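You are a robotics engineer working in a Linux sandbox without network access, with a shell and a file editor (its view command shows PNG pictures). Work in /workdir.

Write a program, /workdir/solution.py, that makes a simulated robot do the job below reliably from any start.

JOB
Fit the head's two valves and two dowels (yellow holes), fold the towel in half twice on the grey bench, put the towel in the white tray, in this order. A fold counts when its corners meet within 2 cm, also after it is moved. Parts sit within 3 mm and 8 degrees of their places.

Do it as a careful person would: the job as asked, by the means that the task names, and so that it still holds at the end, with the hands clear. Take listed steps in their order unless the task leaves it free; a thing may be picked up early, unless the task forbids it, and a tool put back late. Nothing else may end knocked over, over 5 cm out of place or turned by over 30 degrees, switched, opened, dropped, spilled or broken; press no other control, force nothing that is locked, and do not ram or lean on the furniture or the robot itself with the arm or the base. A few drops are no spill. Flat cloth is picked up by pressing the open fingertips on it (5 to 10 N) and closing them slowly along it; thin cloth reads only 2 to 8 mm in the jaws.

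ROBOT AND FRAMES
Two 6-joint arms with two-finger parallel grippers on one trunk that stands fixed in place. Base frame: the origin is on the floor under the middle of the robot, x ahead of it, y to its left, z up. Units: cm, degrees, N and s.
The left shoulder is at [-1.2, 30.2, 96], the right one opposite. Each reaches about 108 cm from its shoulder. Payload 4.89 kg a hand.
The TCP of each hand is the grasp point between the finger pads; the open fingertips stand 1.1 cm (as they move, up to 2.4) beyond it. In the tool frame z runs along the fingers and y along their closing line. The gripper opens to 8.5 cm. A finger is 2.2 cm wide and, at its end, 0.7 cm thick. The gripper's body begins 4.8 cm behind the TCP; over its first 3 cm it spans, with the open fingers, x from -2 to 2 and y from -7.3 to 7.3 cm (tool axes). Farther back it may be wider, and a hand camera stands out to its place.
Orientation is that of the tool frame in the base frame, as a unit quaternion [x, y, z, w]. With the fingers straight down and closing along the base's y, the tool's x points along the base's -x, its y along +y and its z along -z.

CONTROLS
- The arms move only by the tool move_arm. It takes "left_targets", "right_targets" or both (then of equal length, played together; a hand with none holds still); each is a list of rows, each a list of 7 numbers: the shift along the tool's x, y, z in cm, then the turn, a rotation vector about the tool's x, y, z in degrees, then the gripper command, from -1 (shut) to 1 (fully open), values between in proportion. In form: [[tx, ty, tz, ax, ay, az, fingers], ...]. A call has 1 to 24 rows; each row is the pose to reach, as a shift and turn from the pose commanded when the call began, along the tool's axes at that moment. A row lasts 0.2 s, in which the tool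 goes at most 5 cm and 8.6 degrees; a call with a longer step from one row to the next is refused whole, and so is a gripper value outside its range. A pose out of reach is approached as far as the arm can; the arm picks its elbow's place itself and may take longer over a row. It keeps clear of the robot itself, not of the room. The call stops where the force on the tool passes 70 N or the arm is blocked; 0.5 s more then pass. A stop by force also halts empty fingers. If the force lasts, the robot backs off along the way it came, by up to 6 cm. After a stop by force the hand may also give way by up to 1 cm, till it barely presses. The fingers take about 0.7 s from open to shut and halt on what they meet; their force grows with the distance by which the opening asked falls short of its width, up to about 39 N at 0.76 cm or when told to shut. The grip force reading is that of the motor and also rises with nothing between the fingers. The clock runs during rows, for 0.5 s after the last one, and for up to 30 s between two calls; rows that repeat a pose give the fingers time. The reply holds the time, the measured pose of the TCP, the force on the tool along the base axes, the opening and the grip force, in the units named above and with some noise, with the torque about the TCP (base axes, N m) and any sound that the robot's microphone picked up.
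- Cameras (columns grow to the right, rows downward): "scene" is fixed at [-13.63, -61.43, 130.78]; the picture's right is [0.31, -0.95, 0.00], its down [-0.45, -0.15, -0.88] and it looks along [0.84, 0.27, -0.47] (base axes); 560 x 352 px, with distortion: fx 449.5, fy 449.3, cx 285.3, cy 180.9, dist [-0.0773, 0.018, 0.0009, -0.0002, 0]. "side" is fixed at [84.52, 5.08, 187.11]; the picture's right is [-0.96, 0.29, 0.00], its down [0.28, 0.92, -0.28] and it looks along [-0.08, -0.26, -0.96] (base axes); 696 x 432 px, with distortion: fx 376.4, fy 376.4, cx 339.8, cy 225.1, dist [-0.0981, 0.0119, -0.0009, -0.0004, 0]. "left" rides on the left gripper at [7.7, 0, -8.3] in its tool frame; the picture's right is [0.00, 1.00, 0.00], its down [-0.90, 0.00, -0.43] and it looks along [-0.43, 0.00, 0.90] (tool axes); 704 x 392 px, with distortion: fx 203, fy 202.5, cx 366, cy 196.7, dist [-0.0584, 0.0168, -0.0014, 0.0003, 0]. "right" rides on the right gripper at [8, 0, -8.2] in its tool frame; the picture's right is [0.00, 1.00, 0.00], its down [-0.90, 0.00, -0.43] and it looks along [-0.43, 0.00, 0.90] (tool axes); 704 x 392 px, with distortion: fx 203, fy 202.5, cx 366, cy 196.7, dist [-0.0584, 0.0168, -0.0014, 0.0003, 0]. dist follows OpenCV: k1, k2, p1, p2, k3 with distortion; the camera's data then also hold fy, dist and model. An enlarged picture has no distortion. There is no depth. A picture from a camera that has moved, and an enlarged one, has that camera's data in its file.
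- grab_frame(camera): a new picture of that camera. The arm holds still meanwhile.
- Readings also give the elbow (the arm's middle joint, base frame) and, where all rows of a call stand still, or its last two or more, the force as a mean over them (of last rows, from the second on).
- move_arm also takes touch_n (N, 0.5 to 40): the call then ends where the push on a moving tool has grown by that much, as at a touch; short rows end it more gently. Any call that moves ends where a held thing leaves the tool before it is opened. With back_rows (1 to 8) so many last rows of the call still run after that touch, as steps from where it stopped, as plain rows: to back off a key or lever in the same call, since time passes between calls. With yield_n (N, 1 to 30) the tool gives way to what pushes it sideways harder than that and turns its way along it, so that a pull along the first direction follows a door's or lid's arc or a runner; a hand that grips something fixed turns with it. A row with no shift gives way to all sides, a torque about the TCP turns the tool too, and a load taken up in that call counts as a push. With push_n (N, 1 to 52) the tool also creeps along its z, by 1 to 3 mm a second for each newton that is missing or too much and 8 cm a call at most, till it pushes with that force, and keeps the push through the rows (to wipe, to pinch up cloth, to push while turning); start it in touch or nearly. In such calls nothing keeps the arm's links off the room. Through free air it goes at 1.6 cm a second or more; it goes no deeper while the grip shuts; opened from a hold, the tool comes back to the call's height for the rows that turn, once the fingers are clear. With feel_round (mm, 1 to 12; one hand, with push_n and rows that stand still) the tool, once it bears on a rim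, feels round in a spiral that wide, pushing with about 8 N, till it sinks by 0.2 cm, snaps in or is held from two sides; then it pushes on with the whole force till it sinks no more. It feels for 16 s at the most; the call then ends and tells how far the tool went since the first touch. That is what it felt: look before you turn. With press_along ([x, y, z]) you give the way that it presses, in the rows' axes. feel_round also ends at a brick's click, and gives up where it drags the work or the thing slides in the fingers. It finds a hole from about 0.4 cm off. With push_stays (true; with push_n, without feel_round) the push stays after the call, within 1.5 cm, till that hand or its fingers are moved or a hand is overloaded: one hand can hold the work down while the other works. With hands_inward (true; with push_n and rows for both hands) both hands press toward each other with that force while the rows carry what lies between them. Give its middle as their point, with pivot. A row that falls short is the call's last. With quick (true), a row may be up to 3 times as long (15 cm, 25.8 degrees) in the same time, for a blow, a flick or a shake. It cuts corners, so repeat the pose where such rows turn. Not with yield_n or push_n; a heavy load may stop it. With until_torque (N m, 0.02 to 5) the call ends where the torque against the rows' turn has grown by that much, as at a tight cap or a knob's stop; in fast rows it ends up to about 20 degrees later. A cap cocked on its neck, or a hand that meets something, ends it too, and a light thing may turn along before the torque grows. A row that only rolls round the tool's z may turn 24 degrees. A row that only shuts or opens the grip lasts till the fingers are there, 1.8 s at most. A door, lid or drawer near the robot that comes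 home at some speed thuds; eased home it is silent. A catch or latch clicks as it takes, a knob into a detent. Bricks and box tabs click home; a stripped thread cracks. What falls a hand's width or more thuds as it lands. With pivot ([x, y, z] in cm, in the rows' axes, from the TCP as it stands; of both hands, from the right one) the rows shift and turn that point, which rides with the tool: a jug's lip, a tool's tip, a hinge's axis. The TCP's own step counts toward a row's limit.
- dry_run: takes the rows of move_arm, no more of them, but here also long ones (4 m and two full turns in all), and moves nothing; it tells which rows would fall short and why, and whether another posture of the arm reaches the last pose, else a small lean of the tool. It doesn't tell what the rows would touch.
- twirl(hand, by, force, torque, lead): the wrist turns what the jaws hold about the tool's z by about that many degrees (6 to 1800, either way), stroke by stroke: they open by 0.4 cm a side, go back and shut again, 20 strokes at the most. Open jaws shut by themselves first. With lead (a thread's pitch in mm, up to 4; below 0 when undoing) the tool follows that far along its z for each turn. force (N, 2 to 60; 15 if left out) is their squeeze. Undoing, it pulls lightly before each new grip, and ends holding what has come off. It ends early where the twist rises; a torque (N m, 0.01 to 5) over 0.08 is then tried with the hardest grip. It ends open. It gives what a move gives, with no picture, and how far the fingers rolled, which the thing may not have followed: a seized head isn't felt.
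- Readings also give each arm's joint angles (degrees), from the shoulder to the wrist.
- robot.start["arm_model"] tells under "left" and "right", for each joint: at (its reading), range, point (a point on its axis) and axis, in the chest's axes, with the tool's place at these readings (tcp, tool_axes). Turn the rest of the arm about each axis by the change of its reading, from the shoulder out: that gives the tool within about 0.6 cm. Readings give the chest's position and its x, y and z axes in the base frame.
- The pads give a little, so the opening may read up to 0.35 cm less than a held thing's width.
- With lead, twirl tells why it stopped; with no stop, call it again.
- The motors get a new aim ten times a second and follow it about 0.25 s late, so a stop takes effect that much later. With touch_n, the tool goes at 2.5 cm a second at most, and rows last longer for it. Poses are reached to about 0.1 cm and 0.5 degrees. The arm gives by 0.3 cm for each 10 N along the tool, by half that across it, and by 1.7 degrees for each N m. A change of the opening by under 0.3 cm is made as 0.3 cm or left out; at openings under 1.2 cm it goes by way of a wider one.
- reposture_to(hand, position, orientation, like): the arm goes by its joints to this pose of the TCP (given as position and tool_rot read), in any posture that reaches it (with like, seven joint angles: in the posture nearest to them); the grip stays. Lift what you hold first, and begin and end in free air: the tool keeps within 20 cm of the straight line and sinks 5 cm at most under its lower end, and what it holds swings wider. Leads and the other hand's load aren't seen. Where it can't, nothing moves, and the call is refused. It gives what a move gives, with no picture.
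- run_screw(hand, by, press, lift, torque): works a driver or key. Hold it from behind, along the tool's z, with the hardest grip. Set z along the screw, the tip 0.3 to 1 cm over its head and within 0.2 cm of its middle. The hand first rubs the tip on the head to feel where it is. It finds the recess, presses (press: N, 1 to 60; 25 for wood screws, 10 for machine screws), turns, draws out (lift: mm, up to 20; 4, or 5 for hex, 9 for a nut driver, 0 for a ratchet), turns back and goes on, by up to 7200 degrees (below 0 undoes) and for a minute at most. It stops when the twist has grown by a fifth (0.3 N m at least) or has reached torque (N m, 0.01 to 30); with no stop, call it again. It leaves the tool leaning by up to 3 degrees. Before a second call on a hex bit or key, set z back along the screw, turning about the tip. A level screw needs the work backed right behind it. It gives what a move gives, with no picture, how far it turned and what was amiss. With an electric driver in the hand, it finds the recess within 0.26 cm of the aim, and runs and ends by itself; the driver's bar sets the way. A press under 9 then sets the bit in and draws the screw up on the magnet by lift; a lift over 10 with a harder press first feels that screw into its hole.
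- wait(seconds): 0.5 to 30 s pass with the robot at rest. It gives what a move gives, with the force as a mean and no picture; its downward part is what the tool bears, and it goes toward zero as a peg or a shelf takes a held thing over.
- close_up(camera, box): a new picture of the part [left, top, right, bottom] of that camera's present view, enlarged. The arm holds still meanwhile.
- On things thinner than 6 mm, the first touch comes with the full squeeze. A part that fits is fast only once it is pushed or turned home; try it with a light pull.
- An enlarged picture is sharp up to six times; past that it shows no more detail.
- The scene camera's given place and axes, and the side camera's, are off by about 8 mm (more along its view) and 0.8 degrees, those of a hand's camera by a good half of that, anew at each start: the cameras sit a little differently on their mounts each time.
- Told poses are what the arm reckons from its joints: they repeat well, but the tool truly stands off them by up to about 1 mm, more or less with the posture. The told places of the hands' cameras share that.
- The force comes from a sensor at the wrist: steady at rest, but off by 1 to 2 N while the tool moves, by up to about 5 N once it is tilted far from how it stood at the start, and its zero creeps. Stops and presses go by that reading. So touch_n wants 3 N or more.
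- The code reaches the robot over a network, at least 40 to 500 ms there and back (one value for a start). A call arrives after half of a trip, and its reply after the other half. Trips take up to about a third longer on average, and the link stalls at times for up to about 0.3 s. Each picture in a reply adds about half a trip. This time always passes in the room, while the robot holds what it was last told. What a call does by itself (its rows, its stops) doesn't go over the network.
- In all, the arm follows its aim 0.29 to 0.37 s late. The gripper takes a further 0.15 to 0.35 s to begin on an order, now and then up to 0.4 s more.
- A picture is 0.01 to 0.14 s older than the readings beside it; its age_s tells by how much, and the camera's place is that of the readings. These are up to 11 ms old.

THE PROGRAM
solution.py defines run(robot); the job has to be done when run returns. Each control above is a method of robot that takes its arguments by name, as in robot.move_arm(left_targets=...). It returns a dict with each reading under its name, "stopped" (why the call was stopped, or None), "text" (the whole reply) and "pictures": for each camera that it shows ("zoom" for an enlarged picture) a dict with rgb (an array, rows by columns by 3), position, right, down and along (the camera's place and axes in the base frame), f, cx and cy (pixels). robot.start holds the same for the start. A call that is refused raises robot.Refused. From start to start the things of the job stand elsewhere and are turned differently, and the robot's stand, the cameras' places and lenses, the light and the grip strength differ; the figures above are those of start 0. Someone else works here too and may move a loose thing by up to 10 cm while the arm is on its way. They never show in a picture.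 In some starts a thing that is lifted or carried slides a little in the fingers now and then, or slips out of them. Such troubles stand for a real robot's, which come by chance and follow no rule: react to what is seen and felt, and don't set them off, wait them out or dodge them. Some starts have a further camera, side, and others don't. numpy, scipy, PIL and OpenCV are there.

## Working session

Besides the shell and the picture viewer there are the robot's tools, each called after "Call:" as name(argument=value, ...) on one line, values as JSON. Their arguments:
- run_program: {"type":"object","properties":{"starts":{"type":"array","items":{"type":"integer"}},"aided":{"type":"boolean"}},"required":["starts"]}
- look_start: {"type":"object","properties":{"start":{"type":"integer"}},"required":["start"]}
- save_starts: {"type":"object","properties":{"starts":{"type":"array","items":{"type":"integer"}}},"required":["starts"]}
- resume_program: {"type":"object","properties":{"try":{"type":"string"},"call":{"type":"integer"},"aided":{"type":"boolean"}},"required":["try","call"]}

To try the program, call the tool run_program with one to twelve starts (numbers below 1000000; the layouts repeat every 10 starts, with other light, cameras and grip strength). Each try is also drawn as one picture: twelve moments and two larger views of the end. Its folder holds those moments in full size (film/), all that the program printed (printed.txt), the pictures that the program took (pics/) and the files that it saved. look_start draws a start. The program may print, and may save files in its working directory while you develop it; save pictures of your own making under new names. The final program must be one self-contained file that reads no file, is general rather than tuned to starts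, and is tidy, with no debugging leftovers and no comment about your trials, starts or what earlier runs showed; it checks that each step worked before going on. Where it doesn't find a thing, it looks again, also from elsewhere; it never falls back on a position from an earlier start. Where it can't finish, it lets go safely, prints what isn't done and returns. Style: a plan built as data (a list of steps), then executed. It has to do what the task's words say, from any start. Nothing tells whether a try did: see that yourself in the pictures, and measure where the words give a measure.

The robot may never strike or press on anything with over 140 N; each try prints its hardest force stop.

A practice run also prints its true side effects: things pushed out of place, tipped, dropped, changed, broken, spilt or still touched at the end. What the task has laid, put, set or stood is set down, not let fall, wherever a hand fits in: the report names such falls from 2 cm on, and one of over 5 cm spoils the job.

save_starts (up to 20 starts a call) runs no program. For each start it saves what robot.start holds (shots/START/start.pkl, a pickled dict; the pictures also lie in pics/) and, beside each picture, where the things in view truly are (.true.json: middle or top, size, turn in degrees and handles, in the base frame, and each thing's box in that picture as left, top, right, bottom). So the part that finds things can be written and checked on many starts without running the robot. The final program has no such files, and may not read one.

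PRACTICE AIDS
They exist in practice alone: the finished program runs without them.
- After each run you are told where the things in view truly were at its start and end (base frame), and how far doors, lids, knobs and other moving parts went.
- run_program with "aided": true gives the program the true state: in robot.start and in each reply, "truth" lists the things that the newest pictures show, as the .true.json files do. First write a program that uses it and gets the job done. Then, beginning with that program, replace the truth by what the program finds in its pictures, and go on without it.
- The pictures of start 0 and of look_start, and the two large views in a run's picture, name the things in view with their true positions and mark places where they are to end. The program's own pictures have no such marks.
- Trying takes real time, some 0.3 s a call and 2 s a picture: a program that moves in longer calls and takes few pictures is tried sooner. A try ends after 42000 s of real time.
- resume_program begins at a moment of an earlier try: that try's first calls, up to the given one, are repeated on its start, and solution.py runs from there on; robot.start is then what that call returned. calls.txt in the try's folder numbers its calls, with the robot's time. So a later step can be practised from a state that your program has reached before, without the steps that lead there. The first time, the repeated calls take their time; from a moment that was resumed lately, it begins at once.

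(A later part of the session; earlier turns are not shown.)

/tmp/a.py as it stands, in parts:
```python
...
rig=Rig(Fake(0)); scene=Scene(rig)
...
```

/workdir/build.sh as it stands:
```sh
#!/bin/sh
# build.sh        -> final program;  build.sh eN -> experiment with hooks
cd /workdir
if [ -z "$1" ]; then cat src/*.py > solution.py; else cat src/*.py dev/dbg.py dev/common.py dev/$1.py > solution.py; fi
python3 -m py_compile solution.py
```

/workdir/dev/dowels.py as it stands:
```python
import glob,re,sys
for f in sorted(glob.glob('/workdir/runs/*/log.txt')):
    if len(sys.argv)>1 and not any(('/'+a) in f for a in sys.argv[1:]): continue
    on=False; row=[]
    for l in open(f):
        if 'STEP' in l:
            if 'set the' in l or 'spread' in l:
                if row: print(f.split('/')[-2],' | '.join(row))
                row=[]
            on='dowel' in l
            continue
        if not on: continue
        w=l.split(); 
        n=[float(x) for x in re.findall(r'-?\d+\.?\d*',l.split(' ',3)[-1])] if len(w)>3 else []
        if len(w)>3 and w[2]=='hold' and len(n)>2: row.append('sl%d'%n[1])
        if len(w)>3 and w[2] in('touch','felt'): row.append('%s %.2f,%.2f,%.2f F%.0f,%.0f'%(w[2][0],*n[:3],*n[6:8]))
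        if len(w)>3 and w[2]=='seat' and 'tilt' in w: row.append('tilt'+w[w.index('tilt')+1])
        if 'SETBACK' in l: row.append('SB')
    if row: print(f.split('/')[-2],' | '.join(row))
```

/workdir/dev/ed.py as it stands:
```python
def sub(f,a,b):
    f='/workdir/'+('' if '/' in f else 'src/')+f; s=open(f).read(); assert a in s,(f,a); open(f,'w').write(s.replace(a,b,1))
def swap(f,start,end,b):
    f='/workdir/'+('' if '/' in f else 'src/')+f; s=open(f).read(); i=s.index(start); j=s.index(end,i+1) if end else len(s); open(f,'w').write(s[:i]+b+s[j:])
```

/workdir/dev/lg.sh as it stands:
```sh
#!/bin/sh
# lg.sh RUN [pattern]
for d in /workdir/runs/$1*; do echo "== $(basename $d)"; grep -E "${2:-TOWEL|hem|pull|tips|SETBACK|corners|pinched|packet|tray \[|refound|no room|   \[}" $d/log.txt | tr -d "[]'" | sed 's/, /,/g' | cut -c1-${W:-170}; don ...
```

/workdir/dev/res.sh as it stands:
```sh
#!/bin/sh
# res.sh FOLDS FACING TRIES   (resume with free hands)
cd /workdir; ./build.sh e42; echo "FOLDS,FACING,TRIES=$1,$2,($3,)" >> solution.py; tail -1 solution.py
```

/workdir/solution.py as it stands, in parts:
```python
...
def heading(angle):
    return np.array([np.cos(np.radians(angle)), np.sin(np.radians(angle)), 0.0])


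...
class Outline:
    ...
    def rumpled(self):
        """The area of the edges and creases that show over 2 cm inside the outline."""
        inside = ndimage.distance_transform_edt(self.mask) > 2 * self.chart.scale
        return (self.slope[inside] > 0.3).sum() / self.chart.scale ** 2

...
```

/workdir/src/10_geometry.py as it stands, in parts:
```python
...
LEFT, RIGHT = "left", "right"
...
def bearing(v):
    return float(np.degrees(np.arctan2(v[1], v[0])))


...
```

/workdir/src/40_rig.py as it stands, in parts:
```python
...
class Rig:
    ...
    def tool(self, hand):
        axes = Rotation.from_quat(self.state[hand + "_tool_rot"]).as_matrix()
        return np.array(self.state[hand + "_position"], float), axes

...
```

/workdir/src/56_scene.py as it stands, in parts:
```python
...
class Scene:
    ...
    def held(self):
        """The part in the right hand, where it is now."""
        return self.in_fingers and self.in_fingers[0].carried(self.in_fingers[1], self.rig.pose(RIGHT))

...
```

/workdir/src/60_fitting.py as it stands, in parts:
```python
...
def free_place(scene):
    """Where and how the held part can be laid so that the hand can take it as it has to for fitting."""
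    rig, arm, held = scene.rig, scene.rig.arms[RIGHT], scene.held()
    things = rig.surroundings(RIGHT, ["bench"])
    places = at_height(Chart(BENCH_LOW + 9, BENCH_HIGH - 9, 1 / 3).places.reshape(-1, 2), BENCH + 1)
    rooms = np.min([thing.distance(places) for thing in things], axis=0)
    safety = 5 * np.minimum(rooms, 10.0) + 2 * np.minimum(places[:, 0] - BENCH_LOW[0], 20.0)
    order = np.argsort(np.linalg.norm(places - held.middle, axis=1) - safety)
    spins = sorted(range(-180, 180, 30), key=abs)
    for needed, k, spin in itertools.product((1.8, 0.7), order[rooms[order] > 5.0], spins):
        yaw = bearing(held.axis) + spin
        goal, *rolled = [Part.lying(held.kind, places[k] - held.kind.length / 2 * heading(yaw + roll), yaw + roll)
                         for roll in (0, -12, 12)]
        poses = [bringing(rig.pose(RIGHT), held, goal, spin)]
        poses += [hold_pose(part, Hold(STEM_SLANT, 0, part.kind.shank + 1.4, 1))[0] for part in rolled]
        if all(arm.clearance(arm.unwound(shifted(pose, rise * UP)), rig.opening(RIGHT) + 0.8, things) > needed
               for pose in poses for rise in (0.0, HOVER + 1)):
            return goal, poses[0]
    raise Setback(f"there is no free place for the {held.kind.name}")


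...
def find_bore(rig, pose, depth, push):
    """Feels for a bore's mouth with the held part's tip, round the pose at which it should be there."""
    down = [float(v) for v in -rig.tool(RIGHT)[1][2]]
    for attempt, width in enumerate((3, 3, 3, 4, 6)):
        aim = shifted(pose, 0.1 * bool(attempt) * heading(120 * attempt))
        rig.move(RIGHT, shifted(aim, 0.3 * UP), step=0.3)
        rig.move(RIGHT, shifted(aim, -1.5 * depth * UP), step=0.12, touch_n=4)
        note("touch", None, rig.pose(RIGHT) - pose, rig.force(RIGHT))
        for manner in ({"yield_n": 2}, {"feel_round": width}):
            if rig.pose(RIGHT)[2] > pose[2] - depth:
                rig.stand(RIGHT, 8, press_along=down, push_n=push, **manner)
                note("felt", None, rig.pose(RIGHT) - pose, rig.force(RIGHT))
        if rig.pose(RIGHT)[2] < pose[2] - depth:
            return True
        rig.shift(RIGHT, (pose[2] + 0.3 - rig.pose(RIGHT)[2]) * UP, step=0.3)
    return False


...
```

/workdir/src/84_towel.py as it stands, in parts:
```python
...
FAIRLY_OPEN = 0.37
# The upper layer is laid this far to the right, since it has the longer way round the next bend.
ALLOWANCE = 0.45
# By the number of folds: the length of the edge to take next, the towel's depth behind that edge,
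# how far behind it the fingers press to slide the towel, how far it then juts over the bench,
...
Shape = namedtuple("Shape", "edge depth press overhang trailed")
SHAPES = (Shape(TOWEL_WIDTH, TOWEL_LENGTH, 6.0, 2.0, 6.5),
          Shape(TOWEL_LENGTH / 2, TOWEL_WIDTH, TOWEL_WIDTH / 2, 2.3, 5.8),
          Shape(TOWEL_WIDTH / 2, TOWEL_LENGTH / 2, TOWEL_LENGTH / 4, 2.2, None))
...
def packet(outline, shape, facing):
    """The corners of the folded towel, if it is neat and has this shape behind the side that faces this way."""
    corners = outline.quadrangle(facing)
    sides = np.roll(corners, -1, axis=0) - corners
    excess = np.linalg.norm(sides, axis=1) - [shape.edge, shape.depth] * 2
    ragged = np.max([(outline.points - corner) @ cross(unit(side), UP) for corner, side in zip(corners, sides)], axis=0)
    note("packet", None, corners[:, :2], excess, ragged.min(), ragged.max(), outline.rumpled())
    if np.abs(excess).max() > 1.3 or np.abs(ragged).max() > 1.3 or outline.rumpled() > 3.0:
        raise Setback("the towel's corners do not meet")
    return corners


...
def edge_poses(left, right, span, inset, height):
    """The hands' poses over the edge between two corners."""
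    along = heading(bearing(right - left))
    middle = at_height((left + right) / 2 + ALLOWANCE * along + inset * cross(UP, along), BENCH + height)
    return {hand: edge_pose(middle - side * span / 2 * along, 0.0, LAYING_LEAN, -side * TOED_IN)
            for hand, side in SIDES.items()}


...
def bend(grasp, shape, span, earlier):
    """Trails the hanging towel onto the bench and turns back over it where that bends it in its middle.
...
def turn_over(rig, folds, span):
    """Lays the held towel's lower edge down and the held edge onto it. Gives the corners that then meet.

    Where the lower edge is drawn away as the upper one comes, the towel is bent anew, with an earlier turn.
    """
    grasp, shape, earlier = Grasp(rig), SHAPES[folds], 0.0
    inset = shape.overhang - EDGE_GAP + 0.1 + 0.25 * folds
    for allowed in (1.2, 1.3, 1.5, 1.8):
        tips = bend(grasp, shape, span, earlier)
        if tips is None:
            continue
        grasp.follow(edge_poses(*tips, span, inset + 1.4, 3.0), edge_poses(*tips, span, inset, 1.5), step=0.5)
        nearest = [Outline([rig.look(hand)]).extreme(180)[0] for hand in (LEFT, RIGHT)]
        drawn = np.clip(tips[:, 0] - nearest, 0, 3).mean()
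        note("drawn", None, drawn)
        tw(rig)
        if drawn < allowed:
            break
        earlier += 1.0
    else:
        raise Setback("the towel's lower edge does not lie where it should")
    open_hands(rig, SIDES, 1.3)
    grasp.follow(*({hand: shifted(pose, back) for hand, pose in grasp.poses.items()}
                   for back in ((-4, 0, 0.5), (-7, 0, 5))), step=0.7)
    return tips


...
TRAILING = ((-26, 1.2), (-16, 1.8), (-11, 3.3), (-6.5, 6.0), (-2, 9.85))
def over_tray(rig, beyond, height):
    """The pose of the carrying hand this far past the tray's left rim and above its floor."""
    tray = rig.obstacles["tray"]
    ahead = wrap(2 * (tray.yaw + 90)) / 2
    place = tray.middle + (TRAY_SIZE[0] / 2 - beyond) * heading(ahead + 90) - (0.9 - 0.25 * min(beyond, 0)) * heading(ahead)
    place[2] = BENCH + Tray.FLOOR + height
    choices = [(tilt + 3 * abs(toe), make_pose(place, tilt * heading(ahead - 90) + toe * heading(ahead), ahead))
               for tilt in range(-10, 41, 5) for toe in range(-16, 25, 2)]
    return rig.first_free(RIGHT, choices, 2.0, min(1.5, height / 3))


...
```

```bash
cd /workdir && cat > dev/packets.py <<'EOF'
import sys,glob,re,numpy as np
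np.set_printoptions(precision=1,suppress=True,floatmode='fixed',sign=' ',linewidth=200)
def C(l): return np.array(eval(l[l.index('[['):l.index(']]')+2]))
out={'F1':[],'F2':[],'T':[]}
for a in sys.argv[1:]:
  for d in sorted(glob.glob(f'/workdir/runs/{a}*')):
    L=open(d+'/log.txt').read().split('\n'); T=None; order=[1,2,3,0]; step=''
    for i,l in enumerate(L):
        if 'STEP' in l: step=l
        if 'TOWEL' in l: T=C(l)
        if ' tips ' in l and 'TOWEL' in L[i+1] and 'again' not in step:
            A=C(L[i+1]); low=np.argsort(A[:,2])[:2]; top=np.argsort(A[:,2])[2:]
            low=low[np.argsort(-A[low,1])]; top=top[np.argsort(-A[top,1])]; order=[top[1],low[1],low[0],top[0]]
        if ' packet ' in l and 'STEP' not in L[i-1] and T is not None:
            Q=T[order]; rest=l[l.index(']]')+2:].replace(', ',',')
            if 'tray' in step or 'again' in step:
                k='T' if 'tray' in step else 'F2'; E=(Q-Q.mean(0))*([-1,-1,1] if k=='T' else 1)
                out[k].append(f"{d.split('/')[-1]} {k} x{E[:,0]} y{E[:,1]} {np.linalg.norm(E[:,None]-E,axis=2).max():.2f} |{rest}")
            else: out['F1'].append(f"{d.split('/')[-1]} F1 L{(Q[3]-Q[2])[:2]} R{(Q[0]-Q[1])[:2]} |{rest}")
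for k in out: print('\n'.join(out[k]))
EOF
python3 dev/packets.py 051 053 055 061 062 065 066
```

```text
051_start4 F1 L[-0.2 -0.6] R[ 0.1 -0.9] | [0.01,0.25,-0.29,0.52] -0.18 0.18 0.0
053_start33 F1 L[ 2.4 -0.7] R[ 2.6 -0.8] | [0.83,0.45,1.09,0.33] -0.75 0.38 0.0
053_start40 F1 L[ 0.5 -0.5] R[ 0.6 -0.6] | [-0.1,0.43,-0.09,0.2] -0.56 0.26 0.0
053_start41 F1 L[-0.1 -0.9] R[-0.3 -0.9] | [-0.34,0.47,-0.52,-0.04] -0.2 0.42 0.0
055_start43 F1 L[-0.3 -1.0] R[ 0.2 -1.4] | [-0.21,0.78,0.0,0.23] -0.49 0.34 0.0
055_start45 F1 L[ 0.4  0.2] R[ 0.3 -0.1] | [-0.32,-0.05,0.03,0.6] -0.23 0.19 0.0
061_start44 F1 L[-0.8 -1.3] R[ 1.3 -1.6] | [-0.1,1.31,-0.09,0.1] -0.77 0.32 0.0
062_start44 F1 L[-0.2 -0.7] R[ 1.0 -1.1] | [-0.07,0.58,-0.2,0.27] -0.56 0.25 0.0
065_start44 F1 L[-0.9  0.4] R[-6.0  0.1] | [-0.59,-0.42,-0.5,0.33] -0.4 0.26 0.0
066_start44 F1 L[-0.7  0.4] R[-0.3  0.0] | [-0.68,0.54,-0.14,-0.04] -0.53 0.31 0.0
051_start4 F2 x[-0.3 -0.2 -0.0  0.6] y[-0.1  0.5 -0.1 -0.4] 1.35 | [0.04,0.36,0.18,0.14] -0.3 0.16 0.0
053_start33 F2 x[-0.5 -0.2 -0.1  0.7] y[ 1.8 -1.0 -1.6  0.9] 3.44 | [-0.02,1.88,0.07,1.66] -0.43 0.14 0.0
053_start40 F2 x[-0.5 -0.5  0.2  0.7] y[ 0.6  0.3 -0.4 -0.4] 1.57 | [0.05,0.7,0.24,0.23] -0.67 0.11 0.0
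053_start41 F2 x[-0.1  0.1 -0.4  0.4] y[ 0.0  0.5 -0.2 -0.3] 1.02 | [-0.03,-0.09,0.05,0.05] -0.3 0.12 0.0
055_start43 F2 x[-0.5 -0.1 -0.1  0.8] y[ 0.4  0.4 -0.3 -0.6] 1.82 | [0.05,0.59,0.21,0.11] -0.43 0.1 0.0
055_start45 F2 x[-0.1 -0.4  0.3  0.3] y[ 0.4  0.2 -0.3 -0.2] 0.92 | [0.08,0.42,0.12,0.08] -0.42 0.25 0.0
062_start44 F2 x[-0.6 -0.2  0.1  0.8] y[ 0.8  0.1 -0.3 -0.5] 1.92 | [0.1,0.58,0.17,0.21] -0.53 0.12 0.0
051_start4 T x[-0.3  0.2  0.5 -0.4] y[-0.4  0.1  0.2  0.0] 1.08 | [-0.26,-0.12,0.03,0.06] -0.32 0.15 0.0
053_start40 T x[-0.7  0.5 -0.1  0.3] y[-0.3  0.1 -0.1  0.2] 1.28 | [-0.14,-0.12,0.1,-0.2] -0.37 0.14 0.0
053_start41 T x[-0.8 -0.1  0.6  0.2] y[-0.6  0.3  0.1  0.3] 1.62 | [-0.85,-0.14,-0.0,-0.11] -0.51 0.19 0.0
055_start43 T x[-0.4  0.2  0.1  0.2] y[-0.2  0.3 -0.1  0.1] 0.90 | [-0.09,-0.0,-0.12,-0.18] -0.41 0.18 0.0
055_start45 T x[-0.6  0.4  0.1  0.1] y[-0.6 -0.2 -0.2  1.0] 1.82 | [-0.21,-0.07,-0.38,0.03] -1.19 0.36 0.0
062_start44 T x[-0.7  0.2  0.2  0.4] y[-0.3  0.0 -0.1  0.3] 1.49 | [-0.14,-0.09,-0.31,-0.32] -0.26 0.14 0.0
```

```bash
cd /workdir && cat > dev/p1.py <<'EOF'
from ed import *
sub('84_towel.py','- (0.9 - 0.25 * min(beyond, 0)) * heading(ahead)','+ (0.3 + min(beyond + 5, 0) / 4) * heading(ahead)')
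sub('84_towel.py','''# The upper layer is laid this far to the right, since it has the longer way round the next bend.
ALLOWANCE = 0.45
''','')
sub('84_towel.py',' + ALLOWANCE * along','')
sub('84_towel.py','6.0, 2.0, 6.5)','6.0, 2.0, 6.7)')
sub('84_towel.py','2.3, 5.8)','2.3, 6.4)')
sub('84_towel.py','(1.2, 1.3, 1.5, 1.8)','(1.0, 1.2, 1.5, 1.8)')
sub('84_towel.py','''    if np.abs(excess).max() > 1.3 or np.abs(ragged).max() > 1.3 or outline.rumpled() > 3.0:''','''    if any(excess > [0.6, 1.15] * 2) or excess.min() < -1.3 or np.abs(ragged).max() > 1.3 or outline.rumpled() > 3.0:''')
EOF
python3 dev/p1.py; ./build.sh e36 && tail -1 solution.py
cp /tmp/84_flipped.py dev/old_84_flipped.txt
```

```text
PLAN=PLAN[:8]+few(PLAN[8:],4,2,2,2)
```

Call:
run_program(starts=[46,47,48,49], aided=true)

```text
start 46: the program ran to its end; ended at 1129 s after 462 calls; force stops 0; side effects: none; picture: runs/067_start46/film.png
truly, at the start (base frame, cm): scraped cylinder head middle [70.4, -42.0, 78.0], turned -14.0 degrees; big lapped valve middle [76.3, -59.1, 73.8], turned -70.0 degrees; small lapped valve middle [62.7, -59.8, 73.7], turned 86.0 degrees; dowel sleeve middle [68.7, -65.1, 77.6], turned -93.0 degrees; dowel sleeve middle [68.5, -68.5, 77.6], turned -93.0 degrees; towel middle [76.1, -12.8, 74.9], its own corners [[75.7, -16.2, 73.1], [83.9, -20.7, 75.8], [84.2, -5.9, 73.1], [63.2, -5.2, 73.1]], 29% lying open; grey bench top [83.5, -28.8, 73.0], turned -90.0 degrees; white tray top [94.6, -52.8, 73.4], turned -91.0 degrees
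truly, at the end (base frame, cm): scraped cylinder head middle [70.2, -41.9, 78.0], turned -14.0 degrees; big lapped valve middle [70.7, -42.0, 77.7], turned 117.0 degrees; small lapped valve middle [69.8, -44.9, 77.7], turned -36.0 degrees; dowel sleeve middle [71.8, -47.6, 83.2], turned -154.0 degrees; dowel sleeve middle [68.6, -39.1, 83.2], turned -3.0 degrees; towel middle [81.2, -10.5, 74.5], its own corners [[84.8, -26.8, 73.1], [72.3, -13.0, 73.1], [74.1, 4.0, 73.1], [85.2, 6.7, 73.7]], 26% lying open; grey bench top [83.5, -28.8, 73.0], turned -90.0 degrees; white tray top [94.6, -52.8, 73.4], turned -91.0 degrees; valve block middle [73.4, -67.1, 75.2], turned -93.0 degrees
spread the towel: the towel does not lie open
spread the towel: the towel does not lie open
spread the towel: the towel's near edge does not lie flat
spread the towel: the towel does not lie open
not done: spread the towel
not done: fold the towel in half
not done: fold the towel in half again
not done: put the towel in the tray

start 47: the program ran to its end; ended at 1015 s after 472 calls; force stops 0; side effects: none; picture: runs/067_start47/film.png
truly, at the start (base frame, cm): scraped cylinder head middle [69.0, -36.9, 78.0], turned 57.0 degrees; big lapped valve middle [82.4, -61.4, 73.8], turned 4.0 degrees; small lapped valve middle [69.1, -55.0, 73.7], turned -34.0 degrees; dowel sleeve middle [64.0, -64.8, 77.6], turned -79.0 degrees; dowel sleeve middle [64.6, -68.1, 77.6], turned -79.0 degrees; towel middle [85.4, -5.6, 74.7], its own corners [[84.4, -10.0, 73.1], [90.6, -15.5, 75.3], [91.8, -2.9, 73.4], [73.1, 5.1, 73.1]], 33% lying open; grey bench top [83.4, -28.8, 73.0], turned -90.0 degrees; white tray top [97.1, -55.2, 73.4], turned -90.0 degrees;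 valve block middle [69.0, -65.6, 75.2], turned -79.0 degrees
truly, at the end (base frame, cm): scraped cylinder head middle [69.2, -36.8, 78.0], turned 57.0 degrees; big lapped valve middle [69.5, -36.4, 77.7], turned -119.0 degrees; small lapped valve middle [71.9, -38.2, 77.7], turned -5.0 degrees; dowel sleeve middle [75.1, -37.1, 83.2], turned 101.0 degrees; dowel sleeve middle [66.0, -37.5, 83.2], turned -119.0 degrees; towel middle [96.9, -55.1, 73.8], its own corners [[104.1, -45.3, 74.0], [104.6, -46.0, 73.5], [105.1, -46.0, 73.8], [104.7, -45.6, 73.9]], 27% lying open; grey bench top [83.4, -28.8, 73.0], turned -90.0 degrees; white tray top [97.1, -55.2, 73.4], turned -90.0 degrees; valve block middle [69.0, -65.6, 75.2], turned -79.0 degrees
spread the towel: the towel's near edge does not lie flat
spread the towel: the towel's near edge does not lie flat

start 48: the program ran to its end; ended at 242 s after 104 calls; force stops 0; side effects: clean exhaust is still touched; picture: runs/067_start48/film.png
truly, at the start (base frame, cm): scraped cylinder head middle [71.2, -43.4, 78.0], turned -162.0 degrees; big lapped valve middle [63.7, -71.4, 73.8], turned 120.0 degrees; small lapped valve middle [57.3, -61.9, 73.3], turned 70.0 degrees; dowel sleeve middle [71.7, -60.0, 77.6], turned -95.0 degrees; dowel sleeve middle [71.4, -63.4, 77.6], turned -95.0 degrees; towel middle [72.9, -8.4, 74.8], its own corners [[71.3, -12.4, 73.1], [81.4, -16.8, 75.7], [85.6, -1.4, 73.1], [61.6, 1.9, 73.1]], 33% lying open; grey bench top [83.4, -28.8, 73.0], turned -90.0 degrees; white tray top [96.8, -51.6, 73.4], turned -92.0 degrees; valve block middle [76.3, -62.2, 75.2], turned -95.0 degrees
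truly, at the end (base frame, cm): scraped cylinder head middle [70.8, -42.9, 78.0], turned -162.0 degrees; big lapped valve middle [63.7, -71.4, 73.8], turned 120.0 degrees; small lapped valve middle [69.9, -40.5, 89.0], turned -62.0 degrees; dowel sleeve middle [71.7, -60.0, 77.6], turned -95.0 degrees; dowel sleeve middle [71.4, -63.4, 77.6], turned -95.0 degrees; towel middle [72.9, -8.4, 74.8], its own corners [[71.3, -12.4, 73.1], [81.4, -16.8, 75.7], [85.6, -1.4, 73.1], [61.6, 1.9, 73.1]], 33% lying open; grey bench top [83.4, -28.8, 73.0], turned -90.0 degrees; white tray top [96.8, -51.6, 73.4], turned -92.0 degrees; valve block middle [76.3, -62.2, 75.2], turned -95.0 degrees; white tray middle [96.8, -51.6, 74.4], turned -92.0 degrees
set the first valve into its guide: the small valve did not find its bore
set the first valve into its guide: there is no free place for the small valve
set the first valve into its guide: there is no free place for the small valve
set the first valve into its guide: there is no free place for the small valve
set the first valve into its guide: there is no free place for the small valve
set the first valve into its guide: there is no free place for the small valve
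set the first valve into its guide: there is no free place for the small valve
set the first valve into its guide: there is no free place for the small valve
set the first valve into its guide: there is no free place for the small valve
clear the hands: there is no free place for the small valve
not done: set the first valve into its guide
not done: press the first valve home
not done: set the second valve into its guide
not done: press the second valve home
not done: set the first dowel into its hole
not done: press the first dowel home
not done: set the second dowel into its hole
not done: press the second dowel home
not done: spread the towel
not done: fold the towel in half
not done: fold the towel in half again
not done: put the towel in the tray

start 49: the program ran to its end; ended at 916 s after 439 calls; force stops 0; side effects: none; picture: runs/067_start49/film.png
truly, at the start (base frame, cm): scraped cylinder head middle [68.0, -43.0, 78.0], turned 64.0 degrees; big lapped valve middle [67.8, -70.5, 73.8], turned -82.0 degrees; small lapped valve middle [78.0, -64.7, 73.7], turned 173.0 degrees; dowel sleeve middle [64.4, -61.2, 77.6], turned -82.0 degrees; dowel sleeve middle [64.8, -64.6, 77.6], turned -82.0 degrees; towel middle [79.3, -6.9, 74.7], its own corners [[78.3, -9.4, 73.1], [84.6, -16.0, 75.9], [92.5, -3.9, 73.1], [70.6, 5.3, 73.1]], 31% lying open; grey bench top [83.5, -28.8, 73.0], turned -90.0 degrees; white tray top [96.1, -48.6, 73.4], turned -89.0 degrees
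truly, at the end (base frame, cm): scraped cylinder head middle [68.0, -42.9, 78.0], turned 64.0 degrees; big lapped valve middle [68.3, -42.4, 77.7], turned -67.0 degrees; small lapped valve middle [71.0, -43.9, 77.7], turned 12.0 degrees; dowel sleeve middle [74.0, -42.5, 83.2], turned -81.0 degrees; dowel sleeve middle [65.0, -44.0, 83.2], turned 47.0 degrees; towel middle [80.6, -15.4, 75.2], its own corners [[80.4, -1.1, 73.1], [77.4, -4.2, 73.2], [77.6, -20.3, 73.1], [76.8, -22.2, 77.7]], 18% lying open; grey bench top [83.5, -28.8, 73.0], turned -90.0 degrees; white tray top [96.1, -48.6, 73.4], turned -89.0 degrees; valve block middle [69.3, -62.3, 75.2], turned -82.0 degrees
set the first valve into its guide: the views of the yellow holes disagree
spread the towel: the right hand has lost the towel
spread the towel: the towel does not lie open
spread the towel: the towel does not lie open
spread the towel: the towel does not lie open
not done: spread the towel
not done: fold the towel in half
not done: fold the towel in half again
not done: put the towel in the tray
```

```bash
cd /workdir && python3 dev/packets.py 067; python3 dev/dowels.py 067; W=150 dev/lg.sh 067 'SETB|drawn|ahead'
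```

```text
067_start47 F1 L[ 0.2  0.0] R[ 0.5 -0.1] | [-0.05,0.08,-0.15,0.44] -0.2 0.16 0.0
067_start47 F2 x[ 0.1 -0.2  0.1  0.0] y[ 0.2 -0.0 -0.1 -0.0] 0.64 | [0.02,-0.09,0.21,0.32] -0.32 0.12 0.0
067_start47 T x[ 0.0 -0.5 -0.1  0.5] y[ 0.3  0.3 -0.1 -0.4] 1.24 | [-0.27,0.4,0.1,-0.07] -0.36 0.26 0.0
067_start46 sl16 | t -0.01,0.00,-0.15 F-1,-0 | f 0.04,0.04,-0.23 F-2,1 | f 0.05,0.03,-0.66 F-0,8 | tilt9 | tilt1 | tilt0
067_start46 sl24 | t 0.03,0.03,-0.20 F1,0 | f 0.06,0.02,-0.66 F-2,1 | tilt1 | tilt1 | tilt1
067_start47 sl8 | t 0.02,0.05,-0.26 F-0,-0 | f -0.00,0.03,-0.94 F-1,-0 | tilt1 | tilt1 | tilt3
067_start47 sl16 | t 0.03,0.01,-0.18 F0,0 | f 0.03,-0.01,-0.82 F-0,1 | tilt1 | tilt1 | tilt1
067_start49 sl0 | t -0.00,-0.05,-0.04 F-1,-0 | f 0.06,0.01,-0.10 F-1,0 | f 0.07,0.00,-0.89 F4,-2 | tilt3 | tilt3 | tilt1
067_start49 sl8 | t -0.01,0.05,-0.18 F-1,-1 | f 0.07,0.03,-0.56 F-2,0 | tilt1 | tilt1 | tilt2
== 067_start46
339 769s SETBACK Setback(the towel does not lie open) 
371 873s SETBACK Setback(the towel does not lie open) 
401 966s SETBACK Setback("the towels near edge does not lie flat") 
459 1120s SETBACK Setback(the towel does not lie open) 
== 067_start47
299 565s SETBACK Setback("the towels near edge does not lie flat") 
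329 647s SETBACK Setback("the towels near edge does not lie flat") 
388 812s ahead -2.83
395 824s drawn 0.69
423 897s ahead -0.52
430 907s drawn 0.1
== 067_start48
95 224s SETBACK Setback(the small valve did not find its bore) 
96 225s SETBACK Setback(there is no free place for the small valve) 
97 227s SETBACK Setback(there is no free place for the small valve) 
98 229s SETBACK Setback(there is no free place for the small valve) 
99 231s SETBACK Setback(there is no free place for the small valve) 
100 233s SETBACK Setback(there is no free place for the small valve) 
101 235s SETBACK Setback(there is no free place for the small valve) 
102 237s SETBACK Setback(there is no free place for the small valve) 
103 240s SETBACK Setback(there is no free place for the small valve) 
104 242s SETBACK Setback(there is no free place for the small valve) 
== 067_start49
15 22s SETBACK Setback(the views of the yellow holes disagree) 
300 581s SETBACK Setback(the right hand has lost the towel) 
370 736s SETBACK Setback(the towel does not lie open) 
400 820s SETBACK Setback(the towel does not lie open) 
436 909s SETBACK Setback(the towel does not lie open) 
```

```bash
cd /workdir && W=170 dev/lg.sh 067_start48 . | grep -v "guess\|STEP" | head -48; grep calibrated runs/067_start49/log.txt
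```

```text
== 067_start48
15 23s calibrated 12 66.69,-39.37,73.98,-44.78,0.25,-0.56,-0.79,0.06,-0.14,-0.41 0.08,0.26
33 55s close small valve < small -0.0,0.01,-0.08 tilt 77 76 > 0.59
34 55s hold 10.73 82,0,2.46,1
37 66s last small valve < small -0.0,0.0,-0.08 tilt 77 76 > 0.7
38 69s down -0.01,-0.02,0.07,-0.42,0.03,-360.1 -0.2,0.2,0.2
41 74s in hand small valve < small -0.02,-0.0,-0.19 tilt 77 76 > 0.4 0.39 -0.01,0.05,-0.01,0.06 0.0,0.5,0.0
45 87s in hand small valve < small -0.04,0.05,-0.06 tilt 84 83 > 0.52 0.48 0.08,0.01,-0.18,0.1 0.0,0.67,0.0
46 90s laid small valve < small -0.03,0.09,-0.08 tilt 85 83 > 0.0,-0.06,0.02,0.03,0.06,0.0
52 99s close small valve < small -0.04,0.08,0.02 tilt 83 83 > 0.73
57 104s hold 0.36 55,0,2.75,1
60 114s last small valve < small -0.04,0.08,0.02 tilt 83 83 > 0.64
61 118s down 0.1,0.03,0.0,-0.07,0.19,-0.16 -0.8,1.1,1.4
64 122s in hand small valve < small 0.05,0.03,-0.07 tilt 83 83 > 0.57 0.56 -0.04,0.01,-0.07,-0.01 0.0,0.62,0.4
66 126s lookout 72.9,-37.59,91.31,-39.47,-38.34,44.17 0.1
67 126s in hand small valve < small -0.01,0.02,0.07 tilt 1 0 > 0.49 0.45 0.03,0.03,-0.04,0.09 0.0,0.58,0.16
71 134s touch -0.06,-0.0,-0.02,-0.05,-0.53,0.29 -1.4,-1.8,-0.1
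72 136s felt -0.02,0.03,-0.02,-0.06,-0.82,0.34 -1.3,-1.4,6.9
   73 stopped in row 8 (right hand): it sank and bears again,or is held from two sides; the commanded pose is now t {the right tool went since the first touch: -0.21,-0.1
73 152s felt -0.18,-0.1,-0.6,0.9,-0.24,0.26 -1.4,-1.8,-0.4
76 157s touch 0.01,0.16,-0.07,0.09,-0.01,-0.1 -1.5,-1.8,-0.5
77 160s felt 0.05,0.17,-0.07,-0.27,-0.05,-0.05 -1.7,-2.1,6.5
   78 stopped in row 8 (right hand): it sank and bears again,or is held from two sides; the commanded pose is now t {the right tool went since the first touch: -0.25,-0.2
78 166s felt -0.15,-0.09,-0.61,0.76,-0.08,0.38 -1.1,-2.1,-0.4
81 170s touch -0.01,-0.08,-0.08,-0.0,0.28,0.02 -1.3,-1.5,-1.4
82 173s felt 0.02,-0.1,-0.07,-0.34,-0.24,0.0 -0.1,0.4,6.1
   83 stopped in row 8 (right hand): it sank and bears again,or is held from two sides; the commanded pose is now t {the right tool went since the first touch: -0.15,-0.1
83 177s felt -0.13,-0.21,-0.7,0.02,-0.09,0.24 -1.0,-1.7,-0.1
86 182s touch 0.12,0.03,-0.09,0.07,-0.2,0.24 -1.3,-1.7,-0.6
87 184s felt 0.13,0.04,-0.09,-0.13,-0.34,0.12 -1.6,-1.9,6.9
   88 None {the right tool went since the first touch: -0.59,0.3,-0.64}
88 201s felt -0.49,0.37,-0.73,-0.56,0.48,-0.34 -5.2,-6.2,5.6
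91 205s touch -0.1,0.06,-0.08,0.24,-0.08,-0.1 -0.9,-2.4,-1.8
92 208s felt -0.02,0.09,-0.07,-0.21,-0.61,0.05 0.4,-1.6,6.0
   93 stopped in row 8 (right hand): it sank and bears again,or is held from two sides; the commanded pose is now t {the right tool went since the first touch: -0.34,0.27
93 219s felt -0.39,0.38,-0.63,-0.51,-0.36,0.34 -0.9,-2.5,-0.5
95 224s SETBACK Setback(the small valve did not find its bore) 
96 225s SETBACK Setback(there is no free place for the small valve) 
97 227s SETBACK Setback(there is no free place for the small valve) 
98 229s SETBACK Setback(there is no free place for the small valve) 
99 231s SETBACK Setback(there is no free place for the small valve) 
100 233s SETBACK Setback(there is no free place for the small valve) 
101 235s SETBACK Setback(there is no free place for the small valve) 
102 237s SETBACK Setback(there is no free place for the small valve) 
103 240s SETBACK Setback(there is no free place for the small valve) 
104 242s SETBACK Setback(there is no free place for the small valve) 
15 22s calibrated 13 [64.89, -44.0, 73.86, -42.61, -0.15, -0.15, -0.64, -0.17, -0.61, 0.64] [0.07, 2.97]
30 45s calibrated 12 [64.91, -44.0, 73.88, -42.62, -0.09, -0.17, -0.65, -0.23, -0.77, 0.6] [0.12, 0.39]
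```

View /workdir/runs/067_start48/film.png

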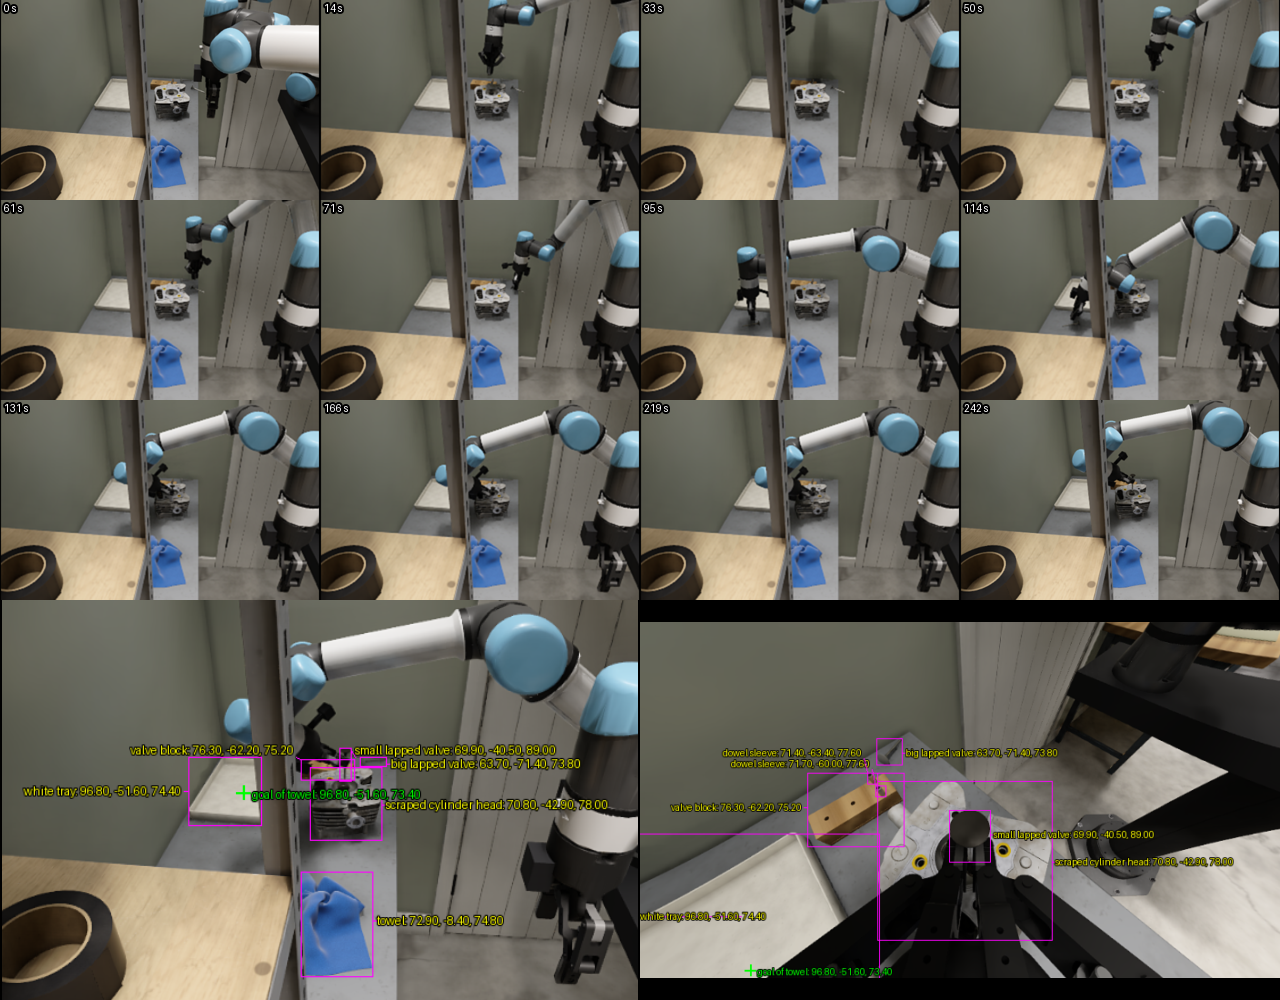

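```bash
cd /workdir && cat > dev/p1.py <<'EOF'
from ed import *
sub('60_fitting.py','''({"yield_n": 2}, {"feel_round": width})''','''({"yield_n": 2}, {"feel_round": width}, {"yield_n": 2})''')
sub('60_fitting.py','''        yaw = bearing(held.axis) + spin
''','''        yaw = bearing(held.axis - 0.3 * rig.tool(RIGHT)[1][:, 2]) + spin
''')
EOF
python3 dev/p1.py; for s in 46 47 49; do W=175 dev/lg.sh 067_start$s 'TOWEL  |TOWEL hang|spots.*right.*right|pull|SETBACK|corners|pinched' | grep -v ",10[0-9]\.[0-9] 0\|,9[0-9]\.[0-9] 0" | sed 's/} {.*//' | head -30; done
```

```text
== 067_start46
  TOWEL  75.7,-16.2,73.1,83.9,-20.7,75.8,84.2,-5.9,73.1,63.2,-5.2,73.1 0.29 79.2
302 671s spots {right: 82.5,-5.7,73.2,-89.15,left: 66.57,-6.5,73.2,210.23
310 701s pinched right,73.26,-1.3,-0.4,7.6,0.2 left,73.55,0.3,-2.1,7.6,0.24
315 717s pull 17.85
  TOWEL hanging 67.4,-0.9,76.5,63.7,-18.2,78.1,65.6,-18.1,107.0,66.7,1.9,112.6 0.1 114.0
  TOWEL  77.2,0.1,73.1,77.0,-19.8,73.1,79.3,-18.1,73.7,88.8,-1.4,73.1 0.22 79.7
339 769s SETBACK Setback(the towel does not lie open) 
340 772s spots {right: 75.5,-16.7,73.2,181.25,left: 85.06,-2.48,73.2,65.67
350 817s pinched right,73.53,0.2,-0.5,8.0,0.35 left,73.44,-0.1,-0.7,6.1,0.15
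356 836s pull 23.2
  TOWEL  66.9,-0.8,73.1,68.3,-23.6,73.8,80.3,-22.0,73.1,86.5,3.1,73.1 0.33 79.2
371 873s SETBACK Setback(the towel does not lie open) 
372 876s spots {right: 71.27,-22.89,73.2,-99.25,left: 70.09,-2.69,73.2,100.43
381 914s pinched right,73.19,-1.1,-0.9,6.1,0.24 left,73.28,-1.2,1.4,8.3,0.2
386 929s pull 21.66
  TOWEL hanging 65.3,3.8,112.4,64.1,-19.9,111.8,74.3,-18.4,79.0,66.8,3.5,75.7 0.09 113.9
  TOWEL  69.2,3.7,103.4,67.9,-19.6,102.9,64.6,-22.7,73.4,59.5,3.9,73.4 0.25 104.9
  TOWEL  78.8,2.7,73.2,79.1,-17.4,74.2,65.2,-23.2,73.6,59.6,3.9,73.4 0.57 76.1
401 966s corners 0.57 88.2,4.16,-131,23.5,59.51,3.87,-44,20.75,80.09,-21.19,62,3.75,65.11,-23.04,74,2.0,89.56,-18.15,144,2.0
401 966s SETBACK Setback("the towels near edge does not lie flat") 
402 969s spots {right: 86.12,1.19,73.2,4.33,left: 61.85,1.11,73.2,180.77
411 1005s pinched right,73.33,-1.0,-0.7,6.7,0.24 left,73.31,0.5,-1.3,6.3,0.24
415 1019s pull 27.51
424 1040s pull 27.51
436 1065s pull 25.8
440 1076s pull 27.84
  TOWEL hanging 67.8,-27.3,111.3,57.9,-12.5,97.9,61.0,3.8,89.1,66.4,7.0,112.2 0.15 114.3
  TOWEL  84.8,-26.8,73.1,72.3,-13.0,73.1,74.1,4.0,73.1,85.2,6.7,73.7 0.26 78.0
459 1120s SETBACK Setback(the towel does not lie open) 
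== 067_start47
  TOWEL  84.4,-10.0,73.1,90.6,-15.5,75.3,91.8,-2.9,73.4,73.1,5.1,73.1 0.33 78.4
269 482s spots {right: 93.68,-3.06,73.2,-65.15,left: 76.09,3.15,73.2,199.58
278 514s pinched right,73.61,-1.3,-0.2,9.0,0.27 left,73.63,1.3,-0.1,8.5,0.23
284 532s pull 24.24
  TOWEL hanging 63.4,-1.6,79.3,62.6,-26.0,83.2,65.1,-17.9,109.1,66.1,6.7,112.2 0.14 114.3
  TOWEL  62.8,-1.7,73.1,71.1,-29.9,73.1,81.4,-17.9,74.6,81.2,6.6,73.1 0.47 76.4
299 565s corners 0.46 62.73,-2.01,-29,13.25,81.17,7.3,-117,5.75,74.08,-29.03,66,4.75,84.81,-25.49,146,4.75
299 565s SETBACK Setback("the towels near edge does not lie flat") 
300 567s spots {right: 75.85,-25.86,73.2,291.37,left: 66.05,-3.47,73.2,105.52
309 601s pinched right,73.29,-1.7,1.4,6.8,0.23 left,73.22,1.1,-2.0,5.5,0.23
314 614s pull 25.1
  TOWEL hanging 64.8,7.2,111.4,63.7,-22.1,107.9,63.4,-23.6,79.7,65.4,2.6,76.1 0.09 114.0
  TOWEL  69.0,7.0,102.1,68.7,-22.5,98.5,66.7,-26.9,73.1,60.5,1.9,73.3 0.2 104.8
  TOWEL  80.0,6.7,73.1,81.4,-22.5,73.5,66.5,-26.9,73.1,60.5,1.9,73.3 0.56 76.8
329 647s corners 0.55 60.56,1.76,-33,25.0,87.72,6.07,-139,3.0,85.6,-22.93,142,2.75
329 647s SETBACK Setback("the towels near edge does not lie flat") 
330 649s spots {right: 68.06,-24.08,73.2,-79.79,left: 63.67,0.29,73.2,100.21
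339 682s pinched right,73.4,-0.1,-0.9,6.1,0.32 left,73.21,-1.1,0.9,8.8,0.23
346 697s pull 25.45
  TOWEL hanging 66.8,7.3,75.5,65.8,-22.2,75.3,65.2,-22.3,111.7,64.7,6.8,111.2 0.06 114.0
  TOWEL  65.6,8.4,73.1,64.2,-21.2,73.2,79.7,-22.1,73.6,80.4,6.5,74.0 0.52 75.2
363 732s corners 0.51 65.44,8.37,-47,24.0,87.55,6.82,-144,23.5,64.21,-21.25,43,23.0,84.77,-22.51,133,2.0
363 732s corners 0.51 65.44,8.37,-47,24.0,87.55,6.82,-144,23.5,64.21,-21.25,43,23.0,84.77,-22.51,133,2.0
  TOWEL  65.3,6.6,80.9,65.1,-22.7,81.3,61.3,-23.7,73.1,60.3,5.6,73.1 0.51 81.3
  TOWEL  60.8,5.6,75.5,61.7,-23.6,75.7,60.7,-23.8,73.1,60.1,5.6,73.1 0.51 75.7
  TOWEL  60.3,5.6,73.3,61.1,-23.8,73.8,60.6,-23.7,73.1,60.1,5.6,73.1 0.51 74.1
  TOWEL  67.5,-18.0,81.4,63.7,-17.7,73.1,63.4,-17.8,73.8,67.6,-18.2,81.2 0.27 81.4
  TOWEL  64.1,-17.7,75.9,63.7,-17.7,73.1,63.4,-17.8,73.8,64.3,-17.9,75.7 0.25 75.9 SPREAD 2.83
  TOWEL  63.6,-17.9,73.7,63.7,-17.7,73.1,63.4,-17.9,73.4,63.7,-18.0,73.5 0.26 74.6 SPREAD 0.64
== 067_start49
15 22s SETBACK Setback(the views of the yellow holes disagree) 
  TOWEL  78.3,-9.4,73.1,84.6,-16.0,75.9,92.5,-3.9,73.1,70.6,5.3,73.1 0.31 79.3
287 535s spots {right: 89.39,-4.58,73.2,-113.07,left: 72.86,2.51,73.2,181.63
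296 568s pinched right,73.09,-0.6,-0.7,7.3,0.12 left,73.39,-0.3,0.4,9.1,0.36
300 581s SETBACK Setback(the right hand has lost the towel) 
  TOWEL hanging 65.7,-2.1,85.6,72.1,-11.5,76.1,65.6,-14.3,97.1,66.3,-6.6,121.1 0.12 123.3
  TOWEL  69.9,-4.2,76.4,69.0,-10.3,73.2,70.0,-14.4,88.1,70.4,-6.6,112.0 0.12 114.3
  TOWEL  73.4,-1.1,73.1,69.0,-10.3,73.1,82.7,-13.0,73.7,78.6,-7.5,76.9 0.23 80.8
331 640s spots {right: 87.04,-9.01,73.2,-89.44,left: 71.42,-3.49,73.2,123.18
340 675s pinched right,73.57,0.7,-0.3,7.1,0.36 left,73.37,-0.7,0.7,7.8,0.36
346 693s pull 25.95
  TOWEL  81.6,6.0,73.1,74.8,4.1,73.1,78.2,-26.1,73.1,73.9,-18.4,73.7 0.26 78.3
370 736s SETBACK Setback(the towel does not lie open) 
371 738s spots {right: 77.17,-20.42,73.2,221.58,left: 77.75,2.66,73.2,93.58
380 772s pinched right,73.4,-1.4,-0.9,6.8,0.4 left,73.77,0.6,0.8,6.3,0.36
385 787s pull 26.86
  TOWEL hanging 64.5,4.2,98.8,64.6,2.4,99.3,62.9,-26.8,99.2,64.0,-22.0,111.2 0.15 114.5
  TOWEL  82.0,5.2,74.4,78.7,3.8,73.1,78.1,-25.6,73.1,75.9,-20.0,74.3 0.25 78.0
400 820s SETBACK Setback(the towel does not lie open) 
401 822s spots {right: 80.49,-10.15,73.2,-97.02,left: 83.75,3.35,73.2,-3.7
410 856s pinched right,73.84,-0.9,-1.3,7.3,0.28 left,73.97,1.1,-2.0,9.3,0.36
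417 873s pull 14.78
  TOWEL  80.4,-1.1,73.1,77.4,-4.2,73.2,77.6,-20.3,73.1,76.8,-22.2,77.7 0.18 80.7
436 909s SETBACK Setback(the towel does not lie open) 
```

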